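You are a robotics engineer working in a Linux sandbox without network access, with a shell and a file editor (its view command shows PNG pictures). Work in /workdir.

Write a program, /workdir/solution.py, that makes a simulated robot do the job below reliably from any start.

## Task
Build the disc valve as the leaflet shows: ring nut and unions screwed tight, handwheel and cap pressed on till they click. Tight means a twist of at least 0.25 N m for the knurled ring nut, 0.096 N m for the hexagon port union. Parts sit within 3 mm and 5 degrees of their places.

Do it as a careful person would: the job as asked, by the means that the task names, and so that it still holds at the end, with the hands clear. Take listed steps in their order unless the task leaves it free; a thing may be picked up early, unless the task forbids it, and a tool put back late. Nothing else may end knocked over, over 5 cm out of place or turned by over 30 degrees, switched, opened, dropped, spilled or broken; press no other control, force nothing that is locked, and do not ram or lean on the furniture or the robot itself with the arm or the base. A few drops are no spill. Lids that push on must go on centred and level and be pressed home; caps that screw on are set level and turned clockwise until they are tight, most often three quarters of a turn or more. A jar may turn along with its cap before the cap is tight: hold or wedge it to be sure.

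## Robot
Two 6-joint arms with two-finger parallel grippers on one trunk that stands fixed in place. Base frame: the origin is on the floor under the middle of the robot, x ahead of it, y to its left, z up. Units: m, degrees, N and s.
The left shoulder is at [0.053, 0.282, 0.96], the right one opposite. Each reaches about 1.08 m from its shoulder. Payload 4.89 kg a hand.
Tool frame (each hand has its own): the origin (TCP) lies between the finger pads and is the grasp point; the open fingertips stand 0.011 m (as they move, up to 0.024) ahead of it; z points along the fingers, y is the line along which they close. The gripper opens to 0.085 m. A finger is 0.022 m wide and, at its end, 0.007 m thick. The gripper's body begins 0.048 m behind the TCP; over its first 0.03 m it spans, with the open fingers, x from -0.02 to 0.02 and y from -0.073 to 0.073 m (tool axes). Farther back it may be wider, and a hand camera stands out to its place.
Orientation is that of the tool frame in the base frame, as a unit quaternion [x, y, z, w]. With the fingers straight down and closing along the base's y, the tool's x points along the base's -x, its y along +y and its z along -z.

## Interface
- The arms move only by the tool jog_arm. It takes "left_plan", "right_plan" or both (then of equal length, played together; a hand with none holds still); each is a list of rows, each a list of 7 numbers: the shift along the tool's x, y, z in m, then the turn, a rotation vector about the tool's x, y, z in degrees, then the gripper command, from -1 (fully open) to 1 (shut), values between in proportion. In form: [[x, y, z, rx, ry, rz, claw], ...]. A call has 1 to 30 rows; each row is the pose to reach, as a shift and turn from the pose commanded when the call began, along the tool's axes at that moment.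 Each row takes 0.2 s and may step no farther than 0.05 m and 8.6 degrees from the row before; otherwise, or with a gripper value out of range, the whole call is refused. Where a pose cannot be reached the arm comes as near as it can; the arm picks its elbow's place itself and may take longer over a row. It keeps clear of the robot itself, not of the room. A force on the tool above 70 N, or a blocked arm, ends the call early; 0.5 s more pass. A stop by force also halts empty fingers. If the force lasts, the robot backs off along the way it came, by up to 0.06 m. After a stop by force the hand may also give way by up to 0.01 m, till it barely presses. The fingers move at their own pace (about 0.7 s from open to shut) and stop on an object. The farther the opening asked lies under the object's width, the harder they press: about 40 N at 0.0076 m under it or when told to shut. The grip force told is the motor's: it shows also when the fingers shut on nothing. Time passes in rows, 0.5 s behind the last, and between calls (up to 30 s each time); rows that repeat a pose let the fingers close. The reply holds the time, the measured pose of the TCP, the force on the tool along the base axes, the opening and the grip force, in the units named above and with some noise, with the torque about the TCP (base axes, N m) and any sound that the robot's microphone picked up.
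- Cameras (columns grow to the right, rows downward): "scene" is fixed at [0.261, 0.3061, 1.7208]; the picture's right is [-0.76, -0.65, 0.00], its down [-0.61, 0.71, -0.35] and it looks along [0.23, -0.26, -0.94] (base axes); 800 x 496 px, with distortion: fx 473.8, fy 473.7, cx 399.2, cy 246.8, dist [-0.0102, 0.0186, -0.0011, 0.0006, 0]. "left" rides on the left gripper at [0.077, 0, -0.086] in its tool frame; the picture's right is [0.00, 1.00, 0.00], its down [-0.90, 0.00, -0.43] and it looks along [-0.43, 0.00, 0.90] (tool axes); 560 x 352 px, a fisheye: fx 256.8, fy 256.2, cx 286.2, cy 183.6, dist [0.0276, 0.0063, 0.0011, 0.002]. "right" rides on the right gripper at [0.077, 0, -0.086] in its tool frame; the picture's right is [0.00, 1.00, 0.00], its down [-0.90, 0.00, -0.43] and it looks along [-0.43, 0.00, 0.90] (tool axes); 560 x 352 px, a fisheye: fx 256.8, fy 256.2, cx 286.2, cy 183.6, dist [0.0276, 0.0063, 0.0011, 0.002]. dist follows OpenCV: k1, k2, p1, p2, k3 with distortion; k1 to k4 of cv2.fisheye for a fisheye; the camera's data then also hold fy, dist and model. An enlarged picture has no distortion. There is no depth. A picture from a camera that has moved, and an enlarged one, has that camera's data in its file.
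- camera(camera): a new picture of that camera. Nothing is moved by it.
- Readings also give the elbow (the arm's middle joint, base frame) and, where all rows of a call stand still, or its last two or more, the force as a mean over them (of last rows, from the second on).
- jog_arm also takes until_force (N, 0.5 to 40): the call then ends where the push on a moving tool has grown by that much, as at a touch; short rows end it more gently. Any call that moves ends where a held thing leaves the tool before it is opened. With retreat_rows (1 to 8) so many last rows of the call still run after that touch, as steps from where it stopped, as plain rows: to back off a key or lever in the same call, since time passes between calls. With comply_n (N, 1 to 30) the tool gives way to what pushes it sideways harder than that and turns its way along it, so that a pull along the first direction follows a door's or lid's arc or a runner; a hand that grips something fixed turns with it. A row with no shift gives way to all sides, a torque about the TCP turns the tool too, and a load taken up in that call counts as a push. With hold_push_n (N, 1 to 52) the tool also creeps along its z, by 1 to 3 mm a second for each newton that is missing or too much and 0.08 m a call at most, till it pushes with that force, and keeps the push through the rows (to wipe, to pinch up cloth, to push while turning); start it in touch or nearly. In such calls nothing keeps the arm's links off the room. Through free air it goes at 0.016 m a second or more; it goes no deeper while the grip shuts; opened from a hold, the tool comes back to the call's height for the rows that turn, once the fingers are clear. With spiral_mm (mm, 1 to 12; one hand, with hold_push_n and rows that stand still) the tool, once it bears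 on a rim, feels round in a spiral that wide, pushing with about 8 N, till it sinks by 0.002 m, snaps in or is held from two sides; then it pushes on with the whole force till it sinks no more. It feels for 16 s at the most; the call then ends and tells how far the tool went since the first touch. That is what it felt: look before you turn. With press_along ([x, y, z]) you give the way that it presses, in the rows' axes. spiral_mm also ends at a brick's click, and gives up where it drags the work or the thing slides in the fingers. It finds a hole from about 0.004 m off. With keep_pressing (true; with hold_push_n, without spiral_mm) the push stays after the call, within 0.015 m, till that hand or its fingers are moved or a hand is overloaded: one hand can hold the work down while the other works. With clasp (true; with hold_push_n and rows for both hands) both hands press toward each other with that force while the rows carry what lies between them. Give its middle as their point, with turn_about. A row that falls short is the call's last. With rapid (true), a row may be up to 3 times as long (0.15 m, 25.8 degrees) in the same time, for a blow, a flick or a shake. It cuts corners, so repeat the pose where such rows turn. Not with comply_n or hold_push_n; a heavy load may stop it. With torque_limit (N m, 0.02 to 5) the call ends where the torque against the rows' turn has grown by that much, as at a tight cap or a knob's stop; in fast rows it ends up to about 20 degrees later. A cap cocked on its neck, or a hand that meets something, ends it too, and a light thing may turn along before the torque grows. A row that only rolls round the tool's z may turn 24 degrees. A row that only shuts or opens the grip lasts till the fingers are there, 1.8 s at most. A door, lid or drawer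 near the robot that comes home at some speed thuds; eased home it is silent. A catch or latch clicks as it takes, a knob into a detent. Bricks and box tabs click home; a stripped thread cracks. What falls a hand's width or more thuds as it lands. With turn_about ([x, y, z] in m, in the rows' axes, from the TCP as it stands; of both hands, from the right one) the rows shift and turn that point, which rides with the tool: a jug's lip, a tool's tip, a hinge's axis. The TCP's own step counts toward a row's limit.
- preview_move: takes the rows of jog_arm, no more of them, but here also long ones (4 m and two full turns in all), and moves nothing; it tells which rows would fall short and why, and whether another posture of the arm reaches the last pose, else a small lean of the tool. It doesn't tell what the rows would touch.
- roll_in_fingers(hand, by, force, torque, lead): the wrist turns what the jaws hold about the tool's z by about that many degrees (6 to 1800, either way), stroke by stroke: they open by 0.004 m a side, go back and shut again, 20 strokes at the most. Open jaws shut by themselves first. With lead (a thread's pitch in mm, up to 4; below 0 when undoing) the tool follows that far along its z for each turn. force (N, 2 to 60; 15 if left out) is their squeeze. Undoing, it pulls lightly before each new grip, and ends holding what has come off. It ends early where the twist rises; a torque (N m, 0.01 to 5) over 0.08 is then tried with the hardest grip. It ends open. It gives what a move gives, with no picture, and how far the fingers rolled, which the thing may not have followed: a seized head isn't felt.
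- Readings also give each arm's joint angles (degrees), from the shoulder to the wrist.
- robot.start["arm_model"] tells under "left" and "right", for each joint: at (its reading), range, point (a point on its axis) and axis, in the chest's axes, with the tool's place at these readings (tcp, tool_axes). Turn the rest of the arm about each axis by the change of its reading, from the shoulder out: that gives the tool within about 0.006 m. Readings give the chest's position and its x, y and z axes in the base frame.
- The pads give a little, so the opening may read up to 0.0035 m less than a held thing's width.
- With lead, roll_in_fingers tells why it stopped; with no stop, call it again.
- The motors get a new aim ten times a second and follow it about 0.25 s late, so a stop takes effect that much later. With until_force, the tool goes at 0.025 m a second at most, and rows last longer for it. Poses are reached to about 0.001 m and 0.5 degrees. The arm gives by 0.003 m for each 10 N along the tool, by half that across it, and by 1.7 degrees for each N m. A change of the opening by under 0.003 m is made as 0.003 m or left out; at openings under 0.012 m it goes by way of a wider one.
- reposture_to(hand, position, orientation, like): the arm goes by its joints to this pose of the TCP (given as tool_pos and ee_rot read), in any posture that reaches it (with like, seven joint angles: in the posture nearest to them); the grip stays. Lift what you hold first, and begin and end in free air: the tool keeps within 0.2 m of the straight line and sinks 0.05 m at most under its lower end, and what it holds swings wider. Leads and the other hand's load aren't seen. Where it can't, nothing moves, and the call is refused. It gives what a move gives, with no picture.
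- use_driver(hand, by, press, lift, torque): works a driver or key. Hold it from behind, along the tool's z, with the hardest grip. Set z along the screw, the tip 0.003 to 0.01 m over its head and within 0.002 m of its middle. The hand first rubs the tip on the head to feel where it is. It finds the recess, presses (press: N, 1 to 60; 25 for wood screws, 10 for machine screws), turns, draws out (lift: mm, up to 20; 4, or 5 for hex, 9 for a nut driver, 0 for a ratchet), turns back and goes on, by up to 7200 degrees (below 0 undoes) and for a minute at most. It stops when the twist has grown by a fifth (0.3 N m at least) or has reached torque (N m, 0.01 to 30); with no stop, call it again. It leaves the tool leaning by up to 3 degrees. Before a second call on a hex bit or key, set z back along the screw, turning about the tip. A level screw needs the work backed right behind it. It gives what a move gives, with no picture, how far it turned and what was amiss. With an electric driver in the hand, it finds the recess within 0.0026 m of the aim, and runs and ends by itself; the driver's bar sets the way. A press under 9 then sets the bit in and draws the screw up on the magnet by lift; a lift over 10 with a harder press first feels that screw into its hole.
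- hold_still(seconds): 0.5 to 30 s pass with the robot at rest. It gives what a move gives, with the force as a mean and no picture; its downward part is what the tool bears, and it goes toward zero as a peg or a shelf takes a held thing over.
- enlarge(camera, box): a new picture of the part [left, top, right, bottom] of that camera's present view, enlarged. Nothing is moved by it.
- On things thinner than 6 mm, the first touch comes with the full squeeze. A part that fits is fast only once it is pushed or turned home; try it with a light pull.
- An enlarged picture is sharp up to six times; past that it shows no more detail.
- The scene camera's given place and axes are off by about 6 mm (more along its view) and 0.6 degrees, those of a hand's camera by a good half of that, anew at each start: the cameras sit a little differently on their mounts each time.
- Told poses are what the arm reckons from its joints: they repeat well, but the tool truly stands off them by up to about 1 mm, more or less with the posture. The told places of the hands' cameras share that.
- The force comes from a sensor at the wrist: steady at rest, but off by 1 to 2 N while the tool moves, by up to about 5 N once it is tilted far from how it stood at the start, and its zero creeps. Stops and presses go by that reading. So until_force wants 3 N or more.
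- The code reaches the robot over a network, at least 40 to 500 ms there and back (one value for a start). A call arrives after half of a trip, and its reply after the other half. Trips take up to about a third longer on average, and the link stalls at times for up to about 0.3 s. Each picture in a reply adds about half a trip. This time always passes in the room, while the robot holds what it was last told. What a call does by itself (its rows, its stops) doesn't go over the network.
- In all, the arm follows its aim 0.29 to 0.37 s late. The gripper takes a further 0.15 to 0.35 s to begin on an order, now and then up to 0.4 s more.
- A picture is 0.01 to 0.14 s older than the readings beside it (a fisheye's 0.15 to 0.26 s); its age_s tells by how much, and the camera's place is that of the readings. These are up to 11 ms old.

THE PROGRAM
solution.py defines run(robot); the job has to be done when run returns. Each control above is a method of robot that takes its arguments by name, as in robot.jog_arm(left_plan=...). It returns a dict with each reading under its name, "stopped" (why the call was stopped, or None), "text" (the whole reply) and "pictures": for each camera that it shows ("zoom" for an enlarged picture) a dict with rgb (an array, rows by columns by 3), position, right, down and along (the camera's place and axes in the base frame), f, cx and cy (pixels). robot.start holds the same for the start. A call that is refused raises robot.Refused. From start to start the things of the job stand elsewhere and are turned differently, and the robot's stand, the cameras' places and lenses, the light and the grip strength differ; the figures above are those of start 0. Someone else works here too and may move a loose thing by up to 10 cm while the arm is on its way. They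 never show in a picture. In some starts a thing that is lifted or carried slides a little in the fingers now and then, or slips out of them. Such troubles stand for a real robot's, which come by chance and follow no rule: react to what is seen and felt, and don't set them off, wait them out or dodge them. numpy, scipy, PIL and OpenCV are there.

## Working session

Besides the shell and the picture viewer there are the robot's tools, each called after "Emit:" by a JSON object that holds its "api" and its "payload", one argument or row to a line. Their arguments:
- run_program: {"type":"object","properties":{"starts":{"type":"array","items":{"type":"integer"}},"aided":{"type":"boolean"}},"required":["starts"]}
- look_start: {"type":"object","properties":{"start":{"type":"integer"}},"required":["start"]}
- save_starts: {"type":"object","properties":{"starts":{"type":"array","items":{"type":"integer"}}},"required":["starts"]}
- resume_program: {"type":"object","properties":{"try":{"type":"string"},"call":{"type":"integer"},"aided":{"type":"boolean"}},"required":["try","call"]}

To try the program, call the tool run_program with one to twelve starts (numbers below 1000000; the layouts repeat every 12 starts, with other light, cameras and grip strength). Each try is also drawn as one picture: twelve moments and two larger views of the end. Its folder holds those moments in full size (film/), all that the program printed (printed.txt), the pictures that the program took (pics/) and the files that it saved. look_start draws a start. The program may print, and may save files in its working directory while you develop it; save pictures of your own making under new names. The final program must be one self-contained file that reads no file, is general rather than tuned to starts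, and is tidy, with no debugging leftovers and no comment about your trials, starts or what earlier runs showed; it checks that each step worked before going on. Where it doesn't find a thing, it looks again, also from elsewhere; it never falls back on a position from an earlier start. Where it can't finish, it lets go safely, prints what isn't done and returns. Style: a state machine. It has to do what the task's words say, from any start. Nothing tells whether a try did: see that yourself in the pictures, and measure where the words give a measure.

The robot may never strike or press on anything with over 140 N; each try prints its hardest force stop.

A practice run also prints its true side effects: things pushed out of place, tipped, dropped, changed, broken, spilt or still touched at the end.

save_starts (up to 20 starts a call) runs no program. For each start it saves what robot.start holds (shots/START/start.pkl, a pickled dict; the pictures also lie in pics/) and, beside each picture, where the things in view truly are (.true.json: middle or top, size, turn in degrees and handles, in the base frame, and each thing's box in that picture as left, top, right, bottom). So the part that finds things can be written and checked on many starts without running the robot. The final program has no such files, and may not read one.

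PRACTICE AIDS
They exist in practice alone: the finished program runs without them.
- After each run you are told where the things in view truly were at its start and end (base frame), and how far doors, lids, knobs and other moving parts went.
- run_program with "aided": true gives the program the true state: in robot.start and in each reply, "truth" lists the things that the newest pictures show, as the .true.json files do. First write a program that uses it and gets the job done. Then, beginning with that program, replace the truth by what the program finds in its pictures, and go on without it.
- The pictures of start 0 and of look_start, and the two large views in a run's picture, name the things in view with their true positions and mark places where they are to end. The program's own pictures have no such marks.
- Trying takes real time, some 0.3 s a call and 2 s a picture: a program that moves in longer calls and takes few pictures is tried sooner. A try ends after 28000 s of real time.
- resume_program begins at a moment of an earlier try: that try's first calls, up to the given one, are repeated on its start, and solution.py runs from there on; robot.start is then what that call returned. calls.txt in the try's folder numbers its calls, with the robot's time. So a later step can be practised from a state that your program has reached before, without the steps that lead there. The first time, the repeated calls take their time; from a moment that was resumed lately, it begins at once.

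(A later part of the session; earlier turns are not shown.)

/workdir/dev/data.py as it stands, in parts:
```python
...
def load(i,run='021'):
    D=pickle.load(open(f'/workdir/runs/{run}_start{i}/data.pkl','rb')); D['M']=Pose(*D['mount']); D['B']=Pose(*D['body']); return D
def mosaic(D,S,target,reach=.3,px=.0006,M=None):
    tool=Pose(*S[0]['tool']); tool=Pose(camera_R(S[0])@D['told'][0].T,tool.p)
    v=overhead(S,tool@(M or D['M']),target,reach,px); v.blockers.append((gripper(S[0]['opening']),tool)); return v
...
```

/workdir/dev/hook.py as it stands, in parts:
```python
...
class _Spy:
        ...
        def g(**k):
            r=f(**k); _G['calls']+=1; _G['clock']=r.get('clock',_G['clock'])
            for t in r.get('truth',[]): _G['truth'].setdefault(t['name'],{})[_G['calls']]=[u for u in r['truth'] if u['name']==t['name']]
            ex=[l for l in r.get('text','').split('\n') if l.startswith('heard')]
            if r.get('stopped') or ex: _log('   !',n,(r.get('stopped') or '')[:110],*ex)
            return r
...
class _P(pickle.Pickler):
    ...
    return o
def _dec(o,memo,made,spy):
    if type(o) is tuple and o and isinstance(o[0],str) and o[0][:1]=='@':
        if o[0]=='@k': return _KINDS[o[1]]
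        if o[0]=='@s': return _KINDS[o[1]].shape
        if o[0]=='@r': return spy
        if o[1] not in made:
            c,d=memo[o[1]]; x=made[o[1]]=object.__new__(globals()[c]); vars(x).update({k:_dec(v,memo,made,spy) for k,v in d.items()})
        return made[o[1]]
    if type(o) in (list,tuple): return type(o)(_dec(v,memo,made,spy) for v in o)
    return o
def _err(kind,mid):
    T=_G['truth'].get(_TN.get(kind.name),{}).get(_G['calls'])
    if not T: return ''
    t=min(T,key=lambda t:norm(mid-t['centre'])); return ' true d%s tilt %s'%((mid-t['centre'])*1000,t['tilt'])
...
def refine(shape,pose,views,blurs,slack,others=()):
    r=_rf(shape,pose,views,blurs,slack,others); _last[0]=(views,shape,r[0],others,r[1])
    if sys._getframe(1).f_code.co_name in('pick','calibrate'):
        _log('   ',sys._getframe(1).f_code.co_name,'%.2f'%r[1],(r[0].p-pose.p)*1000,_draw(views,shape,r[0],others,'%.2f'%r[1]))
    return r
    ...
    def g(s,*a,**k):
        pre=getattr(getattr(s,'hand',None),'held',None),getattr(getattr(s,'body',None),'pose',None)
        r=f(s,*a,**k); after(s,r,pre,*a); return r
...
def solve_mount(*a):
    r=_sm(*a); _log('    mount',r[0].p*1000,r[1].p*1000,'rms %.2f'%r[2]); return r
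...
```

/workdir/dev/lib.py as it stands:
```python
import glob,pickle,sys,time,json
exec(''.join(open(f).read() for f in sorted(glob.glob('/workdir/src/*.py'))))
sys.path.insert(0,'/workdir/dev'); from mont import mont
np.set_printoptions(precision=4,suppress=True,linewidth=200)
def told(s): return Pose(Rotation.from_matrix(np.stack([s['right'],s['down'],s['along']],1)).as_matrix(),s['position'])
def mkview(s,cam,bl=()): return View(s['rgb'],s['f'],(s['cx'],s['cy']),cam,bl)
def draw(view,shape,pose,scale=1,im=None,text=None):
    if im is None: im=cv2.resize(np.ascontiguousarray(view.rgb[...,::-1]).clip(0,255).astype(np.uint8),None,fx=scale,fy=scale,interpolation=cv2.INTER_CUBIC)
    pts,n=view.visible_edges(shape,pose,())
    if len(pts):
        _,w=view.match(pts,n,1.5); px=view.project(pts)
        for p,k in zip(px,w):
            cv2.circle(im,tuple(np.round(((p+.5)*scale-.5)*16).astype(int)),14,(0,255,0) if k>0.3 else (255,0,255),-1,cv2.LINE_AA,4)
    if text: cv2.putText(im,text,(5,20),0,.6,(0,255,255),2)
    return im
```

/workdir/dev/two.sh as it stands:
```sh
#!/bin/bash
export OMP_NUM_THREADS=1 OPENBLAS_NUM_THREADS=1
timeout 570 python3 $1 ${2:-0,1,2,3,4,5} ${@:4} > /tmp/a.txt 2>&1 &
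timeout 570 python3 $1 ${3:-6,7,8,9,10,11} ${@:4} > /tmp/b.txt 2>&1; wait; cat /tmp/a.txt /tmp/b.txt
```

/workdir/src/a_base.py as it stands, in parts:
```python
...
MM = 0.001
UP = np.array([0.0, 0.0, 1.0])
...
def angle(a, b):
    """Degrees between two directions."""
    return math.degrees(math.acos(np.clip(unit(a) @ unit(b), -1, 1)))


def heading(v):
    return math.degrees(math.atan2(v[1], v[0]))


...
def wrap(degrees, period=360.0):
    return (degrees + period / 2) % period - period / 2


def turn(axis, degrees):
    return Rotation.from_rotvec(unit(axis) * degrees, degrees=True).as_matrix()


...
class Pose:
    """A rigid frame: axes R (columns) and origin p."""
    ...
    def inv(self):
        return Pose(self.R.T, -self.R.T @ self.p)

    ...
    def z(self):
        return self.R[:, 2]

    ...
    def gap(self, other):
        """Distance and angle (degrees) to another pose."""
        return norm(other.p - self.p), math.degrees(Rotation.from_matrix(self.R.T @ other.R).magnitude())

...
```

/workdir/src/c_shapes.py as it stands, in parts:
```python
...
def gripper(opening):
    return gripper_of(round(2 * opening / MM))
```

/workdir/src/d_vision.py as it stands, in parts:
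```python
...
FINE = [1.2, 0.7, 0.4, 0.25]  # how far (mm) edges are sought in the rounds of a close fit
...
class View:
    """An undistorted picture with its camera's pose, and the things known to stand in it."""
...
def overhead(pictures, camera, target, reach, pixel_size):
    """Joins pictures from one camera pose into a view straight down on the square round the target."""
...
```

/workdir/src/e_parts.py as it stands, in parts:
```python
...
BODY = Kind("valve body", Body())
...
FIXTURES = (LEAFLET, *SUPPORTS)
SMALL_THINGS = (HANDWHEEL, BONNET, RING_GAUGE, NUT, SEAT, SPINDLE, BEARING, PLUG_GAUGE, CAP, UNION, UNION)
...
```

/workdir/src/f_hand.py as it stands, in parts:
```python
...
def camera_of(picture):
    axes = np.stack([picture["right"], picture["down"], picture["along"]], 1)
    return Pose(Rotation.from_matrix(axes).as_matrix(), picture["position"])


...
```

```bash
cd /workdir && cut -c1-150 runs/022_start1/log.txt | grep -n "TROUBLE\|mount\|stock\|short\|left the" | cut -c1-150; cut -c1-150 runs/022_start1/log.txt | tail -75; python3 -c "
exec(open('dev/data.py').read())
for i in (0,1): D=load(i); print(D['M'].p*1000, D['M'].gap(Pose(*D['told'])))"
```

```text
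2:  12.6     stock eaflet 77, e body 61, e case 89,  board 63,  board 65, dwheel LOST, bonnet LOST,  gauge LOST, ng nut LOST, seat LOST, pindle LOST, 
10:  44.5     mount [ 73.3   0.5 -80.7] [491.9   2.  739.6] rms 0.13
12:  55.8     stock eaflet 59, e body 64, e case 77,  board 67,  board 58, dwheel 60, bonnet 46,  gauge 44, ng nut 82, seat 61, pindle 50, earing 65, 
113: 414.5    ! jog_arm stopped in row 29 (left hand): the torque grew by the amount asked; the commanded pose is now the measured one
131: 461.5    ! jog_arm stopped in row 3 (left hand): the held thing left the tool; the commanded pose is now the measured one
132: 461.5     short glide rise [13.1  1.3]
134: 463.0    ! jog_arm stopped in row 3 (left hand): the held thing left the tool; the commanded pose is now the measured one
135: 463.0     short go check [46.3 23.9]
136: 463.0 TROUBLE the hand was stopped on its way
139: 481.5     stock eaflet 52, e body 65, e case 74,  board 70,  board 59, dwheel 58,  gauge LOST,  gauge 45, cap 58,  union 44,  union 35
183: 674.3    ! jog_arm stopped in row 5 (left hand): the torque grew by the amount asked; the commanded pose is now the measured one
248: 944.0    ! jog_arm stopped in row 5 (left hand): the torque grew by the amount asked; the commanded pose is now the measured one
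282:1051.0    ! jog_arm stopped in row 3 (left hand): the held thing left the tool; the commanded pose is now the measured one
283:1051.0     short glide rise [14.8  0.2]
307:1109.2     short glide rise [7.6 0.2]
317:1129.0     short glide rise [9.7 0.3]
327:1148.5     short glide rise [10.7  0.2]
340:1171.0     stock eaflet 52, e body 42, e case 74,  board 70,  board 59,  gauge LOST,  gauge 45
344:1177.1     stock eaflet 52, e body 41, e case 74,  board 70,  board 59,  gauge LOST,  gauge 45
348:1182.7     stock eaflet 52, e body 41, e case 74,  board 70,  board 59,  gauge LOST,  gauge 45
352:1188.7     stock eaflet 52, e body 44, e case 74,  board 70,  board 59,  gauge LOST,  gauge 45
354:1188.7 TROUBLE the cap does not stay lined up
357:1211.5     stock eaflet 46, e body LOST, e case 54,  board 48,  board 61,  gauge LOST,  gauge 42
361:1229.8     stock eaflet 41, e body LOST, e case 63,  board 43,  board 64,  gauge LOST,  gauge 40
364:1246.8     stock eaflet 55, e body LOST, e case 78,  board 50,  board 48,  gauge LOST,  gauge 40
367:1270.6     stock eaflet 76, e body LOST, e case 65,  board 57,  board 47,  gauge 52,  gauge 45
370:1300.2     stock eaflet 54, e body LOST, e case 67,  board 54,  board 67,  gauge 43,  gauge 45
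373:1318.1     stock eaflet 55, e body LOST, e case 81,  board 63,  board LOST,  gauge 43,  gauge 44
376:1337.6     stock eaflet 60, e body LOST, e case 65,  board 55,  board 74,  gauge 51,  gauge 35
379:1357.6     stock eaflet 60, e body LOST, e case 58,  board 53,  board 68,  gauge 51,  gauge 40
382:1375.0     stock eaflet 39, e body LOST, e case 64,  board 52,  board 63,  gauge 42,  gauge 42
385:1391.3     stock eaflet 63, e body LOST, e case 71,  board 55,  board 56,  gauge 46,  gauge 44
388:1408.1     stock eaflet 61, e body LOST, e case 77,  board 65,  board 45,  gauge 46,  gauge 33
391:1430.6     stock eaflet 56, e body LOST, e case 78,  board 53,  board 61,  gauge 52,  gauge 44
394:1458.7     stock eaflet 47, e body LOST, e case 74,  board 52,  board 65,  gauge 56,  gauge 44
397:1472.9     stock eaflet 65, e body LOST, e case 85,  board 60,  board 51,  gauge 42,  gauge 47
1147.0     bear_down True yaw -222.8>-222.8 z 125.7 F [-1.3  0.9 23.7] T 0.010 w 4.8
1148.5     short glide rise [10.7  0.2]
1148.5 == check cap call 496 real 2025 rss 385
1151.2     body True 0.70 f112 [ 0.1 -0.1 -0.2] 47.1  true d[-0.5 -0.4 -0.4] tilt 0
1151.2     part True 0.88 f113 [-0.  -0.1 86.7] tilt 0.2 spin -3  true d[-0.5 -0.6 -0.2] tilt 0
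1151.2 == inspect cap call 499 real 2031 rss 385
1158.2     close 0.84 f114 moved [ 0.3 -0.1  0.6] tilt 0 foot 87.3  true d[-0.2 -0.7  0.4] tilt 0
1158.2     plan w24+14 lean 0 fit
1158.2 == pick cap call 503 real 2039 rss 385
1162.8     pick 0.81 [-0.4 -0.1  0. ] f115
1167.1     feel False [ 0.1 -0.3 -0.3] F [ 0.1 -0.9 -0.9]
1168.8 == place cap call 508 real 2048 rss 385
1171.0     held True 0.53 f116 [-1.   0.1  1.8] 0.7 deg w 23.7  true d[-0.6  0.7 -1.5] tilt 0
1171.0     body False 0.33 f117 [-5.9 -0.6  0.1] 51.2  true d[ -0.5  -0.4 -15.4] tilt 0
1171.0     stock eaflet 52, e body 42, e case 74,  board 70,  board 59,  gauge LOST,  gauge 45
1171.0     f118
1177.1     held True 0.55 f119 [ 0.2  0.  -0.3] 0.2 deg w 23.7  true d[-0.4  0.5 -0.8] tilt 0
1177.1     body False 0.25 f120 [-6.2 -2.7  0.1] 51.8  true d[ -1.1   1.1 -16.4] tilt 0
1177.1     stock eaflet 52, e body 41, e case 74,  board 70,  board 59,  gauge LOST,  gauge 45
1177.1     f121
1182.7     held True 0.54 f122 [-0.1 -0.   0.1] 0.1 deg w 23.7  true d[-0.6  0.4 -0.8] tilt 0
1182.7     body False 0.26 f123 [-6.5 -2.   0.1] 51.8  true d[ -1.2   0.  -16.4] tilt 0
1182.7     stock eaflet 52, e body 41, e case 74,  board 70,  board 59,  gauge LOST,  gauge 45
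1182.7     f124
1188.7     held True 0.55 f125 [ 0.  0. -0.] 0.0 deg w 23.7  true d[-1.   0.7 -1. ] tilt 1
1188.7     body False 0.25 f126 [0.8 5.6 0. ] 51.5  true d[ -1.2   2.1 -16.4] tilt 1
1188.7     stock eaflet 52, e body 44, e case 74,  board 70,  board 59,  gauge LOST,  gauge 45
1188.7     f127
1188.7 TROUBLE the cap does not stay lined up
1188.7 == recover cap call 524 real 2122 rss 385
1197.3 == survey cap call 527 real 2136 rss 385
1211.5     stock eaflet 46, e body LOST, e case 54,  board 48,  board 61,  gauge LOST,  gauge 42
1211.5     f128
1211.5 == survey cap call 537 real 2198 rss 395
1229.8    ! jog_arm  heard: pop, thud
1229.8     stock eaflet 41, e body LOST, e case 63,  board 43,  board 64,  gauge LOST,  gauge 40
1229.8     f129
1229.8 == survey cap call 547 real 2244 rss 479
1246.8     stock eaflet 55, e body LOST, e case 78,  board 50,  board 48,  gauge LOST,  gauge 40
1246.8     f130
1246.8 == survey cap call 557 real 2274 rss 494
1270.6     stock eaflet 76, e body LOST, e case 65,  board 57,  board 47,  gauge 52,  gauge 45
1270.6     f131
1270.6 == survey cap call 568 real 2311 rss 494
1300.2     stock eaflet 54, e body LOST, e case 67,  board 54,  board 67,  gauge 43,  gauge 45
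1300.2     f132
1300.2 == survey cap call 580 real 2353 rss 497
1318.1     stock eaflet 55, e body LOST, e case 81,  board 63,  board LOST,  gauge 43,  gauge 44
1318.1     f133
1318.1 == survey cap call 590 real 2384 rss 497
1337.6     stock eaflet 60, e body LOST, e case 65,  board 55,  board 74,  gauge 51,  gauge 35
1337.6     f134
1337.6 == survey cap call 600 real 2414 rss 497
1357.6     stock eaflet 60, e body LOST, e case 58,  board 53,  board 68,  gauge 51,  gauge 40
1357.6     f135
1357.6 == survey cap call 610 real 2445 rss 497
1375.0     stock eaflet 39, e body LOST, e case 64,  board 52,  board 63,  gauge 42,  gauge 42
1375.0     f136
1375.0 == survey cap call 620 real 2476 rss 497
1391.3     stock eaflet 63, e body LOST, e case 71,  board 55,  board 56,  gauge 46,  gauge 44
1391.3     f137
1391.3 == survey cap call 630 real 2508 rss 497
1408.1     stock eaflet 61, e body LOST, e case 77,  board 65,  board 45,  gauge 46,  gauge 33
1408.1     f138
1408.1 == survey cap call 640 real 2541 rss 497
1430.6     stock eaflet 56, e body LOST, e case 78,  board 53,  board 61,  gauge 52,  gauge 44
1430.6     f139
1430.6 == survey cap call 651 real 2576 rss 497
1458.7     stock eaflet 47, e body LOST, e case 74,  board 52,  board 65,  gauge 56,  gauge 44
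1458.7     f140
1458.7 == survey cap call 663 real 2617 rss 497
1472.9     stock eaflet 65, e body LOST, e case 85,  board 60,  board 51,  gauge 42,  gauge 47
1472.9     f141
1472.9 == give_up cap call 673 real 2645 rss 497
1492.0     feel False [-0.5  0.1 -0.4] F [ 0.7 -0.5 -1. ]
[ 75.1975  -3.6649 -82.4883] (0.005639996289952343, 0.3203752845248873)
[ 73.522    0.5908 -80.6065] (0.006034891785807381, 0.1780877237627804)
```

View /workdir/runs/022_start0/f007.jpg

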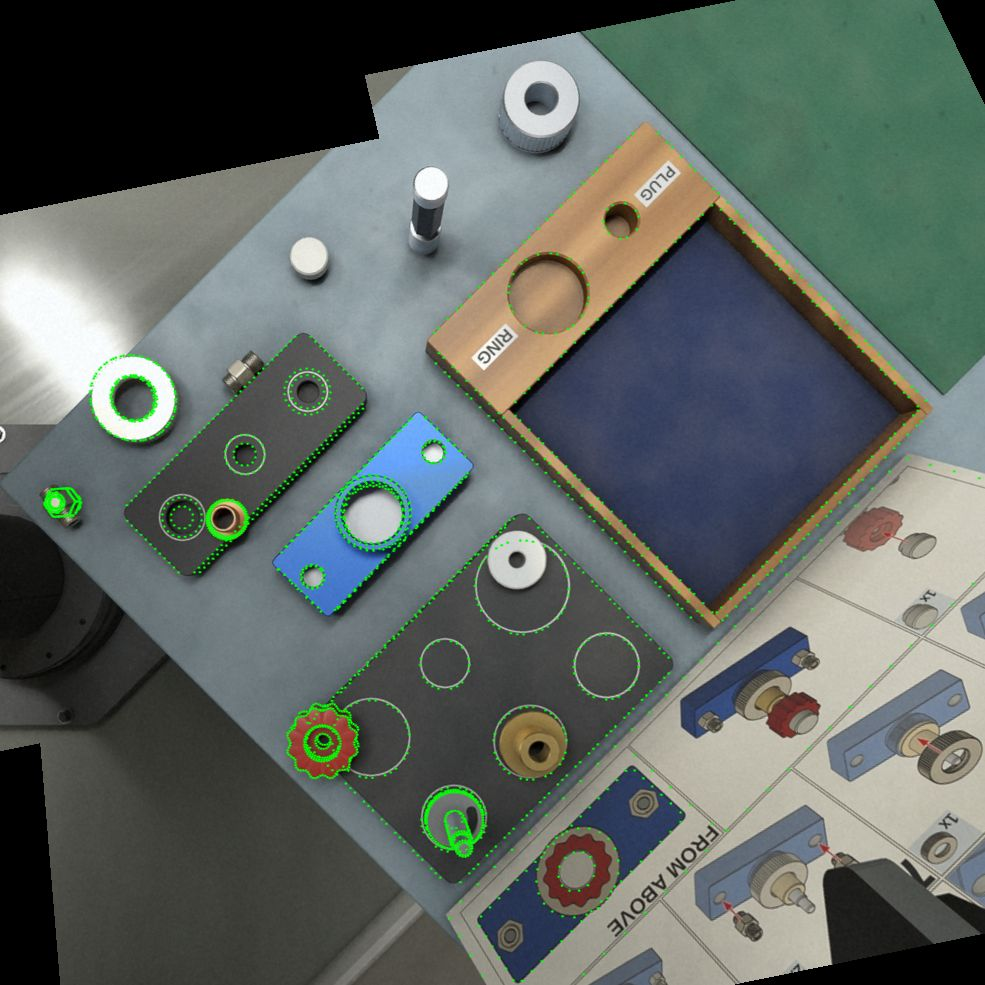

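```bash
cd /workdir && cut -c1-150 runs/022_start1/log.txt | sed -n '112,137p;183,200p;262,327p'; echo; cut -c1-150 runs/022_start0/log.txt | tail -62
```

```text
 403.1     feel False [ 0.   0.3 -0. ] F [ 0.6 -0.1 -0.1]
 414.5    ! jog_arm stopped in row 29 (left hand): the torque grew by the amount asked; the commanded pose is now the measured one
 414.5     screw False yaw -241.8>-70.9 z 55.4 F [ 1.7 -0.6 -0.5] T 0.000 w 54.1
 420.8     body True 0.77 f048 [-0.3  0.4 -0.2] 48.0  true d[-0.2  0.6 -0.4] tilt 0
 420.8     part True 0.76 f049 [-0.1 -0.  32.8] tilt 0.2 spin 2  true d[-0.3  0.5 -0.5] tilt 0
 420.8 == tighten ring nut call 185 real 785 rss 385
 432.3    ! jog_arm stopped in row 4 (left hand): the force on the tool changed by as much as was asked; the commanded pose now li
 432.3     feel True [-0.1  0.1  3.9] F [ 0.2 -0.2  0.5]
 435.3     bear_down True yaw -221.7>-221.8 z 69.4 F [-4.1  3.2 19.7] T -0.010 w 35.2
 438.7     bear_down True yaw -221.8>-221.8 z 67.4 F [-8.3  4.8 43.3] T -0.020 w 44.5
 441.9     bear_down True yaw -221.8>-221.8 z 69.0 F [-3.7  2.  43. ] T 0.000 w 38.1
 444.4     twist_until True yaw -221.8>-224.7 z 65.1 F [-6.2  2.3 45.4] T 0.220 w 51.5
 446.2     twist_until True yaw -224.7>-227.1 z 65.1 F [-6.4  1.5 45.1] T 0.340 w 51.5
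 448.1     twist_until True yaw -227.1>-230.2 z 64.1 F [-6.2 -0.7 44.1] T 0.420 w 52.5
 450.0     twist_until True yaw -230.2>-233.0 z 63.9 F [-5.9 -0.2 44.5] T 0.500 w 52.8
 452.5     twist_until True yaw -233.0>-236.8 z 51.1 F [-0.8 -0.5 29.6] T 0.000 w 73.6
 454.9     twist_until True yaw -236.8>-239.8 z 36.9 F [-0.8  0.5 28.1] T 0.030 w 88.3
 456.8     twist_until True yaw -239.8>-241.8 z 36.6 F [-5.2  3.4 44.7] T 0.500 w 89.0
 458.6     twist_until True yaw -241.8>-244.7 z 36.4 F [-5.4  3.2 45. ] T 0.620 w 89.0
 461.5    ! jog_arm stopped in row 3 (left hand): the held thing left the tool; the commanded pose is now the measured one
 461.5     short glide rise [13.1  1.3]
 461.5 == check ring nut call 201 real 905 rss 385
 463.0    ! jog_arm stopped in row 3 (left hand): the held thing left the tool; the commanded pose is now the measured one
 463.0     short go check [46.3 23.9]
 463.0 TROUBLE the hand was stopped on its way
 463.0 == recover ring nut call 202 real 910 rss 385
 674.3    ! jog_arm stopped in row 5 (left hand): the torque grew by the amount asked; the commanded pose is now the measured one
 674.3     screw False yaw -245.6>-120.7 z 60.4 F [ 0.8 -0.7  0.1] T -0.110 w 12.5
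 680.9     body True 0.76 f068 [0.3 0.2 0.1] 47.2  true d[-0.7  0.4 -0.4] tilt 0
 680.9     part True 0.67 f069 [-54.    0.   17.4] tilt 0.1 spin 50  true d[-0.5 -0.2 -0.6] tilt 0
 680.9 == tighten port union call 294 real 1272 rss 385
 699.9     feel False [-0.1  0.2  0.2] F [ 0.4 -0.2 -0.7]
 703.5     twist_until True yaw -142.7>-144.3 z 50.1 F [ 0.4 -0.7 -0.3] T 0.110 w 16.6
 705.4     twist_until True yaw -144.3>-146.3 z 50.1 F [ 0.3 -0.2 -0.1] T 0.090 w 16.6
 707.3     twist_until True yaw -146.3>-148.4 z 50.1 F [ 0.1 -0.2 -0.2] T 0.100 w 16.6
 709.1     twist_until True yaw -148.4>-150.1 z 50.1 F [ 0.4 -0.5 -0.5] T 0.150 w 16.6
 710.9     twist_until True yaw -150.1>-152.2 z 50.1 F [ 0.5 -0.3 -0.1] T 0.140 w 16.6
 712.8     twist_until True yaw -152.2>-154.3 z 50.1 F [ 0.4 -0.5 -0.3] T 0.150 w 16.6
 714.7     twist_until True yaw -154.3>-156.3 z 50.1 F [ 0.2 -0.4 -0.2] T 0.150 w 16.6
 717.8 == check port union call 309 real 1342 rss 385
 728.2     body True 0.76 f070 [ 0.  -0.1 -0.1] 47.0  true d[ 0.3  0.3 -0.4] tilt 0
 728.2     part True 0.78 f071 [-54.    0.   17.2] tilt 0.0 spin 37  true d[-0.6 -0.1 -0.8] tilt 0
 728.2 == inspect port union call 313 real 1356 rss 385
 737.2     close 0.46 f072 moved [-3.   0.8 -5.5] tilt 90 foot -0.3  true d[ 0.  -0.2  0.2] tilt 90
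1001.6     close 0.69 f094 moved [-0.3 -1.7 -3.7] tilt 0 foot 16.7  true d[-0.5 -0.8  0.7] tilt 0
1001.6     plan w42+14 lean 0 fit
1001.6 == pick handwheel call 423 real 1763 rss 385
1006.1     pick 0.84 [-0.   0.4 -0.3] f095
1010.5     feel False [0.2 0.1 0.4] F [ 0.1 -0.4 -0.5]
1012.8 == place handwheel call 428 real 1773 rss 385
1016.7     held True 0.75 f096 [-0.9 -0.2  0.8] 0.3 deg w 41.9  true d[-0.6 -0.2 -0.5] tilt 0
1016.7     body True 0.72 f097 [ 0.1  0.1 -0.2] 47.1  true d[ 0.3 -0.3 -0.4] tilt 0
1025.0    ! jog_arm stopped in row 6 (left hand): the force on the tool changed by as much as was asked; the commanded pose now li
1025.0     feel True [-0.3  0.4  1.7] F [-0.1 -0.6 -0.4]
1028.0 == check handwheel call 435 real 1802 rss 385
1030.7     body True 0.73 f098 [ 0.2  0.1 -0.2] 47.1  true d[ 0.5 -0.3 -0.4] tilt 0
1030.7     part True 0.87 f099 [ 0.   0.1 72.8] tilt 0.1 spin -15  true d[-0.6 -0.2 -1.1] tilt 0
1030.7 == press handwheel call 438 real 1810 rss 385
1041.2    ! jog_arm stopped in row 5 (left hand): the force on the tool changed by as much as was asked; the commanded pose now li
1041.2     feel True [0.5 0.3 4.5] F [ 0.1 -0.8  0. ]
1043.6     bear_down True yaw -223.0>-223.0 z 115.4 F [-2.9  2.  15.3] T -0.010 w 28.2
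1047.0    ! jog_arm  heard: snap
1047.0     bear_down True yaw -223.0>-223.1 z 114.7 F [-4.8  3.2 31.2] T 0.000 w 26.2
1049.4     bear_down True yaw -223.1>-223.0 z 114.7 F [-2.8  2.  32.5] T 0.000 w 26.2
1051.0    ! jog_arm stopped in row 3 (left hand): the held thing left the tool; the commanded pose is now the measured one
1051.0     short glide rise [14.8  0.2]
1051.0 == check handwheel call 446 real 1854 rss 385
1053.6     body True 0.71 f100 [ 0.1 -0.4 -0.1] 47.1  true d[ 0.5 -0.7 -0.4] tilt 0
1053.6     part True 0.87 f101 [-0.   0.2 71.7] tilt 0.0 spin 15  true d[-0.7 -0.5 -1.2] tilt 0
1053.6 == inspect cap call 449 real 1861 rss 385
1061.9     close 0.79 f102 moved [-1.1  0.8 -5.4] tilt 0 foot -0.1  true d[-0.5  0.  -1. ] tilt 0
1061.9     plan w24+14 lean 0 fit
1061.9 == pick cap call 453 real 1870 rss 385
1066.1     pick 0.70 [-0.3 -0.1  0.1] f103
1070.8     feel False [ 0.9 -0.3  0.1] F [ 0.1 -0.6 -0.6]
1072.4 == place cap call 458 real 1881 rss 385
1077.3     held True 0.58 f104 [-0.1 -0.2 -0.2] 0.1 deg w 23.7  true d[-0.6 -0.3 -0.2] tilt 0
1077.3     body True 0.72 f105 [-0.1  0.4 -0.2] 47.1  true d[ 0.4 -0.3 -0.4] tilt 0
1084.2    ! jog_arm stopped in row 4 (left hand): the force on the tool changed by as much as was asked; the commanded pose now li
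1084.2     feel True [-0.1  0.2  2. ] F [-0.3 -1.   0.2]
1087.3 == check cap call 465 real 1910 rss 385
1090.0     body True 0.69 f106 [ 0.2 -0.1 -0.3] 47.2  true d[ 0.6 -0.4 -0.4] tilt 0
1090.0     part True 0.88 f107 [ 0.1 -0.1 86.6] tilt 0.2 spin -0  true d[-0.3 -0.5 -0.2] tilt 0
1090.0 == press cap call 468 real 1918 rss 385
1100.1    ! jog_arm stopped in row 5 (left hand): the force on the tool changed by as much as was asked; the commanded pose now li heard: snap
1100.1     feel True [ 0.2 -0.5  4.1] F [ 0.2 -0.6 -0.4]
1102.7     bear_down True yaw -222.8>-222.8 z 125.8 F [-1.2 -0.1  8. ] T -0.010 w 4.5
1105.1     bear_down True yaw -222.8>-222.8 z 125.8 F [-2.7 -0.5 17. ] T -0.010 w 4.5
1107.8     bear_down True yaw -222.8>-222.8 z 125.7 F [-1.1  1.4 17.1] T -0.010 w 4.5
1109.2     short glide rise [7.6 0.2]
1109.2 == check cap call 476 real 1953 rss 385
1112.0     body True 0.71 f108 [ 0.1  0.1 -0.2] 47.1  true d[ 0.7 -0.3 -0.4] tilt 0
1112.0     part True 0.88 f109 [-0.  -0.1 86.6] tilt 0.2 spin -1  true d[-0.3 -0.4 -0.3] tilt 0
1112.0 == press cap call 479 real 1960 rss 385
1120.1    ! jog_arm stopped in row 5 (left hand): the force on the tool changed by as much as was asked; the commanded pose now li
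1120.1     feel True [-0.2 -0.2  4.2] F [ 0.6 -0.5  0.1]
1122.6     bear_down True yaw -222.8>-222.8 z 125.8 F [-1.6  1.   9.6] T 0.000 w 4.8
1125.0     bear_down True yaw -222.8>-222.8 z 125.7 F [-3.7  2.5 19.8] T 0.020 w 4.5
1127.5     bear_down True yaw -222.8>-222.8 z 125.7 F [-0.7  0.2 20.2] T 0.000 w 4.5
1129.0     short glide rise [9.7 0.3]
1129.0 == check cap call 486 real 1990 rss 385
1131.6     body True 0.69 f110 [-0.3  0.  -0.2] 47.1  true d[ 0.4 -0.3 -0.4] tilt 0
1131.6     part True 0.88 f111 [-0.1 -0.1 86.7] tilt 0.3 spin -4  true d[-0.6 -0.5 -0.2] tilt 0
1131.6 == press cap call 489 real 1996 rss 385
1139.7    ! jog_arm stopped in row 5 (left hand): the force on the tool changed by as much as was asked; the commanded pose now li
1139.7     feel True [0.6 0.2 4.1] F [ 0.3 -0.2  0. ]
1142.1     bear_down True yaw -222.8>-222.8 z 125.8 F [-1.   1.5 11.6] T 0.010 w 4.8
1144.5     bear_down True yaw -222.8>-222.8 z 125.7 F [-2.   3.5 23.6] T 0.010 w 4.8
1147.0     bear_down True yaw -222.8>-222.8 z 125.7 F [-1.3  0.9 23.7] T 0.010 w 4.8
1148.5     short glide rise [10.7  0.2]

1282.7     held True 0.61 f109 [-0.8  0.   0.6] 0.5 deg w 42.0  true d[-0.6  0.3 -0.3] tilt 0
1282.7     body True 0.59 f110 [ 0.3  2.3 -0.2] 39.8  true d[ 0.3  0.1 -0.5] tilt 0
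1287.9    ! jog_arm stopped in row 6 (left hand): the force on the tool changed by as much as was asked; the commanded pose now li
1287.9     feel True [0. 0. 2.] F [-1.6  0.   1.6]
1290.5 == check handwheel call 559 real 2256 rss 493
1293.0     body True 0.64 f111 [ 0.1 -0.4 -0.3] 39.8  true d[ 0.4 -0.3 -0.5] tilt 0
1293.0     part True 0.84 f112 [-0.2  0.3 73.1] tilt 0.3 spin -15  true d[-0.  -0.1 -1. ] tilt 0
1293.0 == press handwheel call 562 real 2262 rss 493
1301.5    ! jog_arm stopped in row 4 (left hand): the force on the tool changed by as much as was asked; the commanded pose now li
1301.5     feel True [ 0.  -0.4  4.6] F [-0.6 -0.1  1.3]
1303.7     bear_down True yaw -230.1>-230.1 z 115.7 F [-3.5  1.6 14.8] T -0.020 w 28.1
1306.0    ! jog_arm  heard: snap
1306.0     bear_down True yaw -230.1>-230.1 z 114.4 F [-5.3  2.5 31.2] T -0.010 w 28.8
1308.2     bear_down True yaw -230.1>-230.1 z 114.4 F [-5.5  2.5 33.1] T 0.000 w 28.8
1309.6     short glide rise [13.6  0. ]
1309.6 == check handwheel call 570 real 2290 rss 493
1312.1     body True 0.65 f113 [ 0.1 -0.1 -0.2] 39.9  true d[ 0.5 -0.4 -0.5] tilt 0
1312.1     part True 0.81 f114 [-0.3  0.4 71.9] tilt 0.3 spin -15  true d[-0.  -0.2 -1.1] tilt 0
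1312.1 == inspect cap call 573 real 2297 rss 493
1319.5     close 0.49 f115 moved [-21.6  -4.9  -9.8] tilt 97 foot -10.7  true d[220.9  56.4  -6.7] tilt 0
1319.5 TROUBLE the cap is not where it was
1319.5 == recover cap call 577 real 2305 rss 493
1324.9 == survey cap call 580 real 2308 rss 493
1336.8     stock eaflet 52, e body 58, e case 62,  board 64,  board 49,  gauge LOST,  gauge LOST, cap LOST
1336.8     f116
1336.8 == survey cap call 590 real 2332 rss 493
1354.7     stock eaflet 39, e body 40, e case 52,  board 55,  board 54,  gauge LOST,  gauge 40, cap LOST
1354.7     f117
1354.7 == survey cap call 600 real 2361 rss 493
1371.5     stock eaflet 48, e body 60, e case 70,  board 79,  board 53,  gauge LOST,  gauge LOST, cap 53
1371.5     f118
1371.5 == inspect cap call 610 real 2382 rss 493
1383.5     close 0.74 f119 moved [ 0.1  3.4 -1.3] tilt 0 foot -0.0  true d[ 0.1  0.3 -1. ] tilt 0
1383.5     plan w24+14 lean 0 fit
1383.5 == pick cap call 614 real 2391 rss 493
1387.2     pick 0.72 [-0.2  0.4  0.1] f120
1391.0     feel False [ 0.5  0.6 -0.7] F [-0.7  0.3  1.4]
1392.7 == place cap call 619 real 2399 rss 493
1397.2     held True 0.55 f121 [-0.9 -0.7  0.3] 0.3 deg w 24.0  true d[-0.5  0.4 -1.4] tilt 1
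1397.2     body True 0.58 f122 [ 0.8  2.3 -0.3] 39.8  true d[ 0.6 -0.2 -0.5] tilt 0
1402.6    ! jog_arm stopped in row 4 (left hand): the force on the tool changed by as much as was asked; the commanded pose now li
1402.6     feel True [-0.6  0.1  4.3] F [-2.   0.6 -0.7]
1403.8 == place cap call 625 real 2414 rss 493
1405.3     held True 0.55 f123 [-0.  -0.   0.1] 0.1 deg w 24.0  true d[ 0.1  0.9 -1.3] tilt 1
1405.3     body True 0.64 f124 [-0.4  0.1 -0.2] 39.8  true d[ 0.2 -0.1 -0.5] tilt 0
1411.2    ! jog_arm stopped in row 4 (left hand): the force on the tool changed by as much as was asked; the commanded pose now li
1411.2     feel True [ 0.  -0.1  1.7] F [-1.   0.4  1.3]
1413.9 == check cap call 632 real 2430 rss 493
1416.4     body True 0.64 f125 [-0.1 -0.3 -0.2] 39.9  true d[ 0.1 -0.4 -0.5] tilt 0
1416.4     part True 0.81 f126 [-0.2  0.1 87.4] tilt 0.1 spin 0  true d[-0.1 -0.4  0.4] tilt 0
1416.4 == press cap call 635 real 2436 rss 493
1424.3    ! jog_arm stopped in row 4 (left hand): the force on the tool changed by as much as was asked; the commanded pose now li
1424.3     feel True [0.3 0.2 3.5] F [-0.8  0.4  1.1]
1426.5     bear_down True yaw -230.1>-230.2 z 125.7 F [-1.6  0.4  7.1] T 0.000 w 4.0
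1428.8    ! jog_arm  heard: snap
1428.8     bear_down True yaw -230.2>-230.2 z 124.9 F [-3.3  1.6 16. ] T -0.010 w 4.0
1431.1     bear_down True yaw -230.2>-230.2 z 124.8 F [-3.1  1.2 16.9] T -0.010 w 4.0
1432.3     short glide rise [6.8 0.2]
1432.3 == check cap call 643 real 2465 rss 493
1434.6     body True 0.62 f127 [ 0.3 -0.2 -0.3] 39.9  true d[ 0.4 -0.6 -0.5] tilt 0
1434.6     part True 0.64 f128 [-0.2  0.  86.5] tilt 0.1 spin 5  true d[ 0.2 -0.7  0.5] tilt 0
1434.6 == finish  call 646 real 2471 rss 493
```

```bash
cd /workdir && ls runs/022_start0/pics | head -24; cat runs/022_start0/pics/$(ls runs/022_start0/pics | grep zoom.json | head -1) | head -c 900; head -30 runs/022_start0/calls.txt; du -sh runs/022_start0; df -h /workdir | tail -1
```

```text
000_left.json
000_left.png
000_right.json
000_right.png
000_scene.json
000_scene.png
003_scene.json
003_scene.png
008_zoom.json
008_zoom.png
011_zoom.json
011_zoom.png
013_zoom.json
013_zoom.png
016_zoom.json
016_zoom.png
018_zoom.json
018_zoom.png
021_zoom.json
021_zoom.png
023_zoom.json
023_zoom.png
024_zoom.json
024_zoom.png
{"position": [0.5401, 0.0272, 1.2745], "right": [0.6337, 0.7736, -0.0006], "down": [0.7448, -0.6099, 0.2708], "along": [0.2091, -0.1721, -0.9627], "f": 315.5, "cx": 280.3, "cy": 325.4, "age_s": 0.172}1 1.8 s jog_arm
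2 3.8 s jog_arm
3 4.0 s camera
4 5.2 s jog_arm
5 7.8 s jog_arm
6 10.5 s jog_arm
7 10.7 s enlarge
8 21.9 s jog_arm
9 22.0 s enlarge
10 24.1 s jog_arm
11 24.3 s enlarge
12 27.0 s jog_arm
13 27.1 s enlarge
14 31.4 s jog_arm
15 31.6 s enlarge
16 38.5 s jog_arm
17 38.6 s enlarge
18 42.2 s jog_arm
19 42.4 s enlarge
20 42.7 s enlarge
21 42.9 s enlarge
22 43.2 s enlarge
23 47.4 s jog_arm
24 47.6 s enlarge
25 47.9 s enlarge
26 48.2 s enlarge
27 48.5 s enlarge
28 81.6 s jog_arm
29 81.8 s enlarge
30 82.0 s enlarge
149M	runs/022_start0
/dev/vda        252G  2.6G   79G   4% /
```

```bash
cd /workdir && cat >> dev/data.py <<'EOF'
def pics(run):
    import os
    out=[]
    for f in sorted(glob.glob(f'/workdir/runs/{run}/pics/*_zoom.json')):
        d=json.load(open(f)); d['file']=f[:-5]+'.png'; out.append(d)
    return out
def getpic(d): return dict(d,rgb=cv2.imread(d['file'])[...,::-1])
def state(run,call):
    src=open('/workdir/dev/hook.py').read(); g=dict(globals()); g['_KINDS']={k.name:k for k in FIXTURES+SMALL_THINGS}
    exec(src[src.index('def _dec('):src.index('def _err(')],g)
    n,root,memo,_=pickle.load(open(f'/workdir/runs/{run}/st_{call:04d}.pkl','rb')); return g['_dec'](root,memo,{},None)
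EOF
cat > dev/c1.py <<'EOF'
exec(open('/workdir/dev/data.py').read())
run=sys.argv[1]; J=state(run,int(sys.argv[2])); h=J.hand; B=J.bench.body.pose; P=pics(run)
marks=np.array([[-60, 0, 24], [60, 0, 24], [0, 25, 24], [0, -25, 24]]) * MM
S=[]
for d in P[1:6]:
    p=getpic(d); tool=camera_of(p)@h.told_mount.inv
    v=View(p['rgb'],p['f'],(p['cx'],p['cy']),tool@h.mount,[(gripper(.085),tool)])
    Q,sc=refine(BODY.shape,B,[v],[4,3,2]+FINE,[20,20,20,3,3,3]); S.append((tool,v.camera.inv@Q))
    print(round(sc,2),tool.p*1000,(Q.p-B.p)*1000,'tilt %.2f yaw %.2f'%(angle(Q.z,UP),heading(Q.R[:,0])))
M,T,e=solve_mount(h.told_mount,S,marks); print(M.p*1000,T.p*1000,e,M.gap(h.told_mount))
for tool,seen in S: print(((tool@M@seen)@marks-T@marks).mean(0)*1000, np.abs((tool@M@seen)@marks-T@marks).max()*1000)
for k in (6,10):
    ps=[getpic(d) for d in P[k:k+4]]; tool=camera_of(ps[0])@h.told_mount.inv
    v=overhead(ps,tool@M,T.p,.3,.00065)
    Q,sc=refine(BODY.shape,T,[v],[3,2,1,.6],[20,20,.1,.02,.02,3]); print('far',round(sc,2),(Q.p-T.p)*1000,heading(Q.R[:,0])-heading(T.R[:,0]),'eye',v.camera.p*1000)
EOF
python3 dev/c1.py 022_start0 17;  python3 dev/c1.py 022_start1 $(ls runs/022_start1 | grep st_ | head -1 | tr -dc 0-9 | sed 's/^0*//')
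```

```text
0.68 [501.1215  68.2973 866.7871] [-0.2181 -0.4752  0.0274] tilt 0.43 yaw 45.96
0.77 [472.4564  96.1446 850.4259] [ 0.1023 -0.7677 -0.1141] tilt 0.27 yaw 46.04
0.76 [537.2775  34.5123 863.0374] [-0.1821 -0.2743 -0.259 ] tilt 0.33 yaw 45.90
0.73 [505.296   39.9934 865.9682] [-0.4994 -0.9652 -0.8035] tilt 0.36 yaw 45.91
0.68 [529.9138  64.5997 865.5717] [-0.0621 -1.1729 -0.5218] tilt 0.18 yaw 45.97
[ 74.5518  -4.1164 -82.9709] [514.3301  49.1268 739.8182] 0.19031887407287706 (0.00583285976406591, 0.1573367010385214)
[-0.0894  0.0678  0.3708] 0.44810971685205203
[-0.0043  0.0262  0.2011] 0.2570458206883064
[ 0.1344  0.1145 -0.0056] 0.17362284950928064
[ 0.0936 -0.1628 -0.4695] 0.6683072298594439
[-0.131  -0.0565 -0.1863] 0.29572093858365456
far 0.74 [-0.0662  1.1845 -0.0098] -0.04091433797747612 eye [ 519.1071   19.2743 1279.1078]
far 0.72 [-1.2708 -1.6174  0.0027] -0.1333710050120871 eye [ 606.4168  149.19   1280.0174]
0.8 [475.712   15.9818 866.5686] [0.0866 0.73   0.5211] tilt 0.22 yaw 46.26
0.78 [446.651   43.784  851.6147] [ 0.202   0.3977 -0.0454] tilt 0.03 yaw 46.27
0.79 [512.1023 -19.859  863.7857] [0.1547 0.1486 0.596 ] tilt 0.29 yaw 46.24
0.77 [478.7518 -15.8207 866.0421] [-0.2643 -1.2134 -0.3156] tilt 0.08 yaw 46.23
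0.76 [507.8802  10.5853 866.6669] [ 1.3841 -0.6299 -0.137 ] tilt 0.28 yaw 46.25
[ 72.4502   0.2246 -80.4859] [492.3678   1.4055 739.5115] 0.20193201380866227 (0.006597892499131409, 0.15744588467805112)
[-0.0386  0.3272  0.3729] 0.4026637506737707
[0.0288 0.0454 0.1627] 0.2359962824898254
[-0.0585 -0.1318  0.0885] 0.16656637004275332
[ 0.1361 -0.0371 -0.4561] 0.512792746290347
[-0.0576 -0.1166 -0.2816] 0.3459417913553864
far 0.74 [-0.2924  0.6743 -0.0061] 0.009290895037707969 eye [ 513.2739    8.4442 1278.8499]
far 0.72 [-0.8722 -1.066   0.0058] -0.1566446496994871 eye [ 603.9319  137.3352 1279.6332]
```

```bash
cd /workdir && cat > dev/c2.py <<'EOF'
exec(open('/workdir/dev/data.py').read())
marks=np.array([[-60, 0, 24], [60, 0, 24], [0, 25, 24], [0, -25, 24]]) * MM
for i in map(int,sys.argv[1].split(',')):
    D=load(i); B=D['B']; told_m=Pose(*D['told']); S=[]; L=D['pics'][D['side']]
    for p in D['cal']:
        tool=Pose(camera_of(p).R@told_m.R.T,p['tool'][1])
        v=View(p['rgb'],p['f'],(p['cx'],p['cy']),tool@D['M'],[(gripper(.085),tool)])
        Q,sc=refine(BODY.shape,B,[v],[2]+FINE,[20,20,20,3,3,3]); S.append((tool,v.camera.inv@Q))
    M,T,e=solve_mount(told_m,S,marks)
    res=[((tool@M@seen)@marks-T@marks).mean(0)*1000 for tool,seen in S]
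    bias=[((camera_of(p)@told_m.inv).p-p['tool'][1])*1000 for p in D['cal']]
    print(i,'rms %.2f'%e,'rel yaw %.0f'%wrap(D['yaw']-heading(B.R[:,0]),180),'dz',np.round([r[2] for r in res],2),'T tilt %.2f'%angle(T.z,UP),np.round(T.z[:2]*57.3,2),'fy/f %.4f'%(L['fy']/L['f']),'bias',np.round(np.mean(bias,0),2),np.round(np.ptp(bias,axis=0),2))
    far=[]
    for Sv in D['survey']:
        v=mosaic(D,Sv[1:],T.p,.15,M=M); Q,sc=refine(BODY.shape,Pose(turn(UP,heading(T.R[:,0])),T.p),[v],[3,2,1,.6],[20,20,.1,.02,.02,3]); far.append((Q.p-T.p)[:2]*1000)
    print('      far',np.round(far,1).tolist())
EOF
dev/two.sh dev/c2.py
```

```text
0 rms 0.16 rel yaw -90 dz [ 0.17  0.14 -0.11 -0.41  0.06] T tilt 0.13 [ 0.1  -0.08] fy/f 0.9977 bias [ 0.05 -0.66 -0.47] [0.38 0.84 0.32]
      far [[-0.3, -0.6], [0.4, -1.1]]
1 rms 0.11 rel yaw 90 dz [ 0.25  0.01 -0.14 -0.03 -0.04] T tilt 0.11 [ 0.08 -0.08] fy/f 0.9977 bias [ 0.45 -0.04  0.28] [1.81 1.53 0.7 ]
      far [[-0.2, 0.1], [-0.2, -0.5]]
2 rms 0.11 rel yaw 90 dz [ 0.21 -0.1   0.09 -0.13 -0.08] T tilt 0.24 [ 0.14 -0.19] fy/f 0.9977 bias [ 0.06  0.32 -0.27] [1.4  1.72 0.47]
      far [[-0.1, -0.6], [0.5, -0.4]]
3 rms 0.11 rel yaw 90 dz [ 0.25 -0.21  0.1  -0.08 -0.04] T tilt 0.17 [ 0.08 -0.15] fy/f 0.9977 bias [ 0.17  0.53 -0.01] [0.67 0.86 0.22]
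      far [[-0.3, 0.2], [-0.7, -0.0]]
4 rms 0.20 rel yaw 90 dz [ 0.55  0.11 -0.08 -0.12 -0.22] T tilt 0.14 [0.11 0.08] fy/f 0.9977 bias [ 0.15 -0.52  0.06] [1.01 0.88 0.73]
      far [[0.1, -0.9], [-0.1, -0.2]]
5 rms 0.14 rel yaw 90 dz [ 0.27 -0.12  0.18 -0.26 -0.04] T tilt 0.10 [ 0.07 -0.08] fy/f 0.9977 bias [ 0.17  0.46 -0.16] [1.25 1.62 0.24]
      far [[-0.7, 0.1], [-0.3, -0.4]]
6 rms 0.10 rel yaw -90 dz [ 0.01  0.14  0.05 -0.11 -0.09] T tilt 0.10 [-0.08  0.05] fy/f 0.9977 bias [-0.46 -0.03 -0.16] [0.9  0.79 0.74]
      far [[0.1, -0.5], [-0.3, 0.1]]
7 rms 0.13 rel yaw -90 dz [ 0.19  0.28 -0.16 -0.07 -0.2 ] T tilt 0.33 [ 0.16 -0.29] fy/f 0.9977 bias [-0.48  0.55 -0.02] [1.04 0.9  0.3 ]
      far [[-0.3, 0.2], [0.3, -0.2]]
8 rms 0.08 rel yaw -0 dz [-0.13 -0.01 -0.02  0.13  0.03] T tilt 0.21 [ 0.15 -0.15] fy/f 0.9977 bias [0.16 0.14 0.04] [1.03 0.47 0.27]
      far [[-0.6, -0.3], [0.0, -0.3]]
9 rms 0.11 rel yaw -90 dz [ 0.22 -0.03 -0.09 -0.23  0.12] T tilt 0.05 [0.04 0.01] fy/f 0.9977 bias [ 0.21 -0.32  0.09] [1.38 1.5  0.4 ]
      far [[-0.3, 0.0], [-0.3, -0.2]]
10 rms 0.08 rel yaw 90 dz [ 0.08 -0.09  0.05 -0.02 -0.03] T tilt 0.25 [ 0.15 -0.2 ] fy/f 0.9977 bias [-0.49  0.26 -0.06] [1.52 1.27 0.29]
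      far [[-0.4, 0.3], [-0.5, 0.1]]
11 rms 0.13 rel yaw -90 dz [ 0.27 -0.04  0.12 -0.1  -0.24] T tilt 0.12 [ 0.11 -0.06] fy/f 0.9977 bias [0.07 0.44 0.03] [0.72 0.86 0.54]
      far [[-1.1, -0.0], [-0.4, -0.1]]
```

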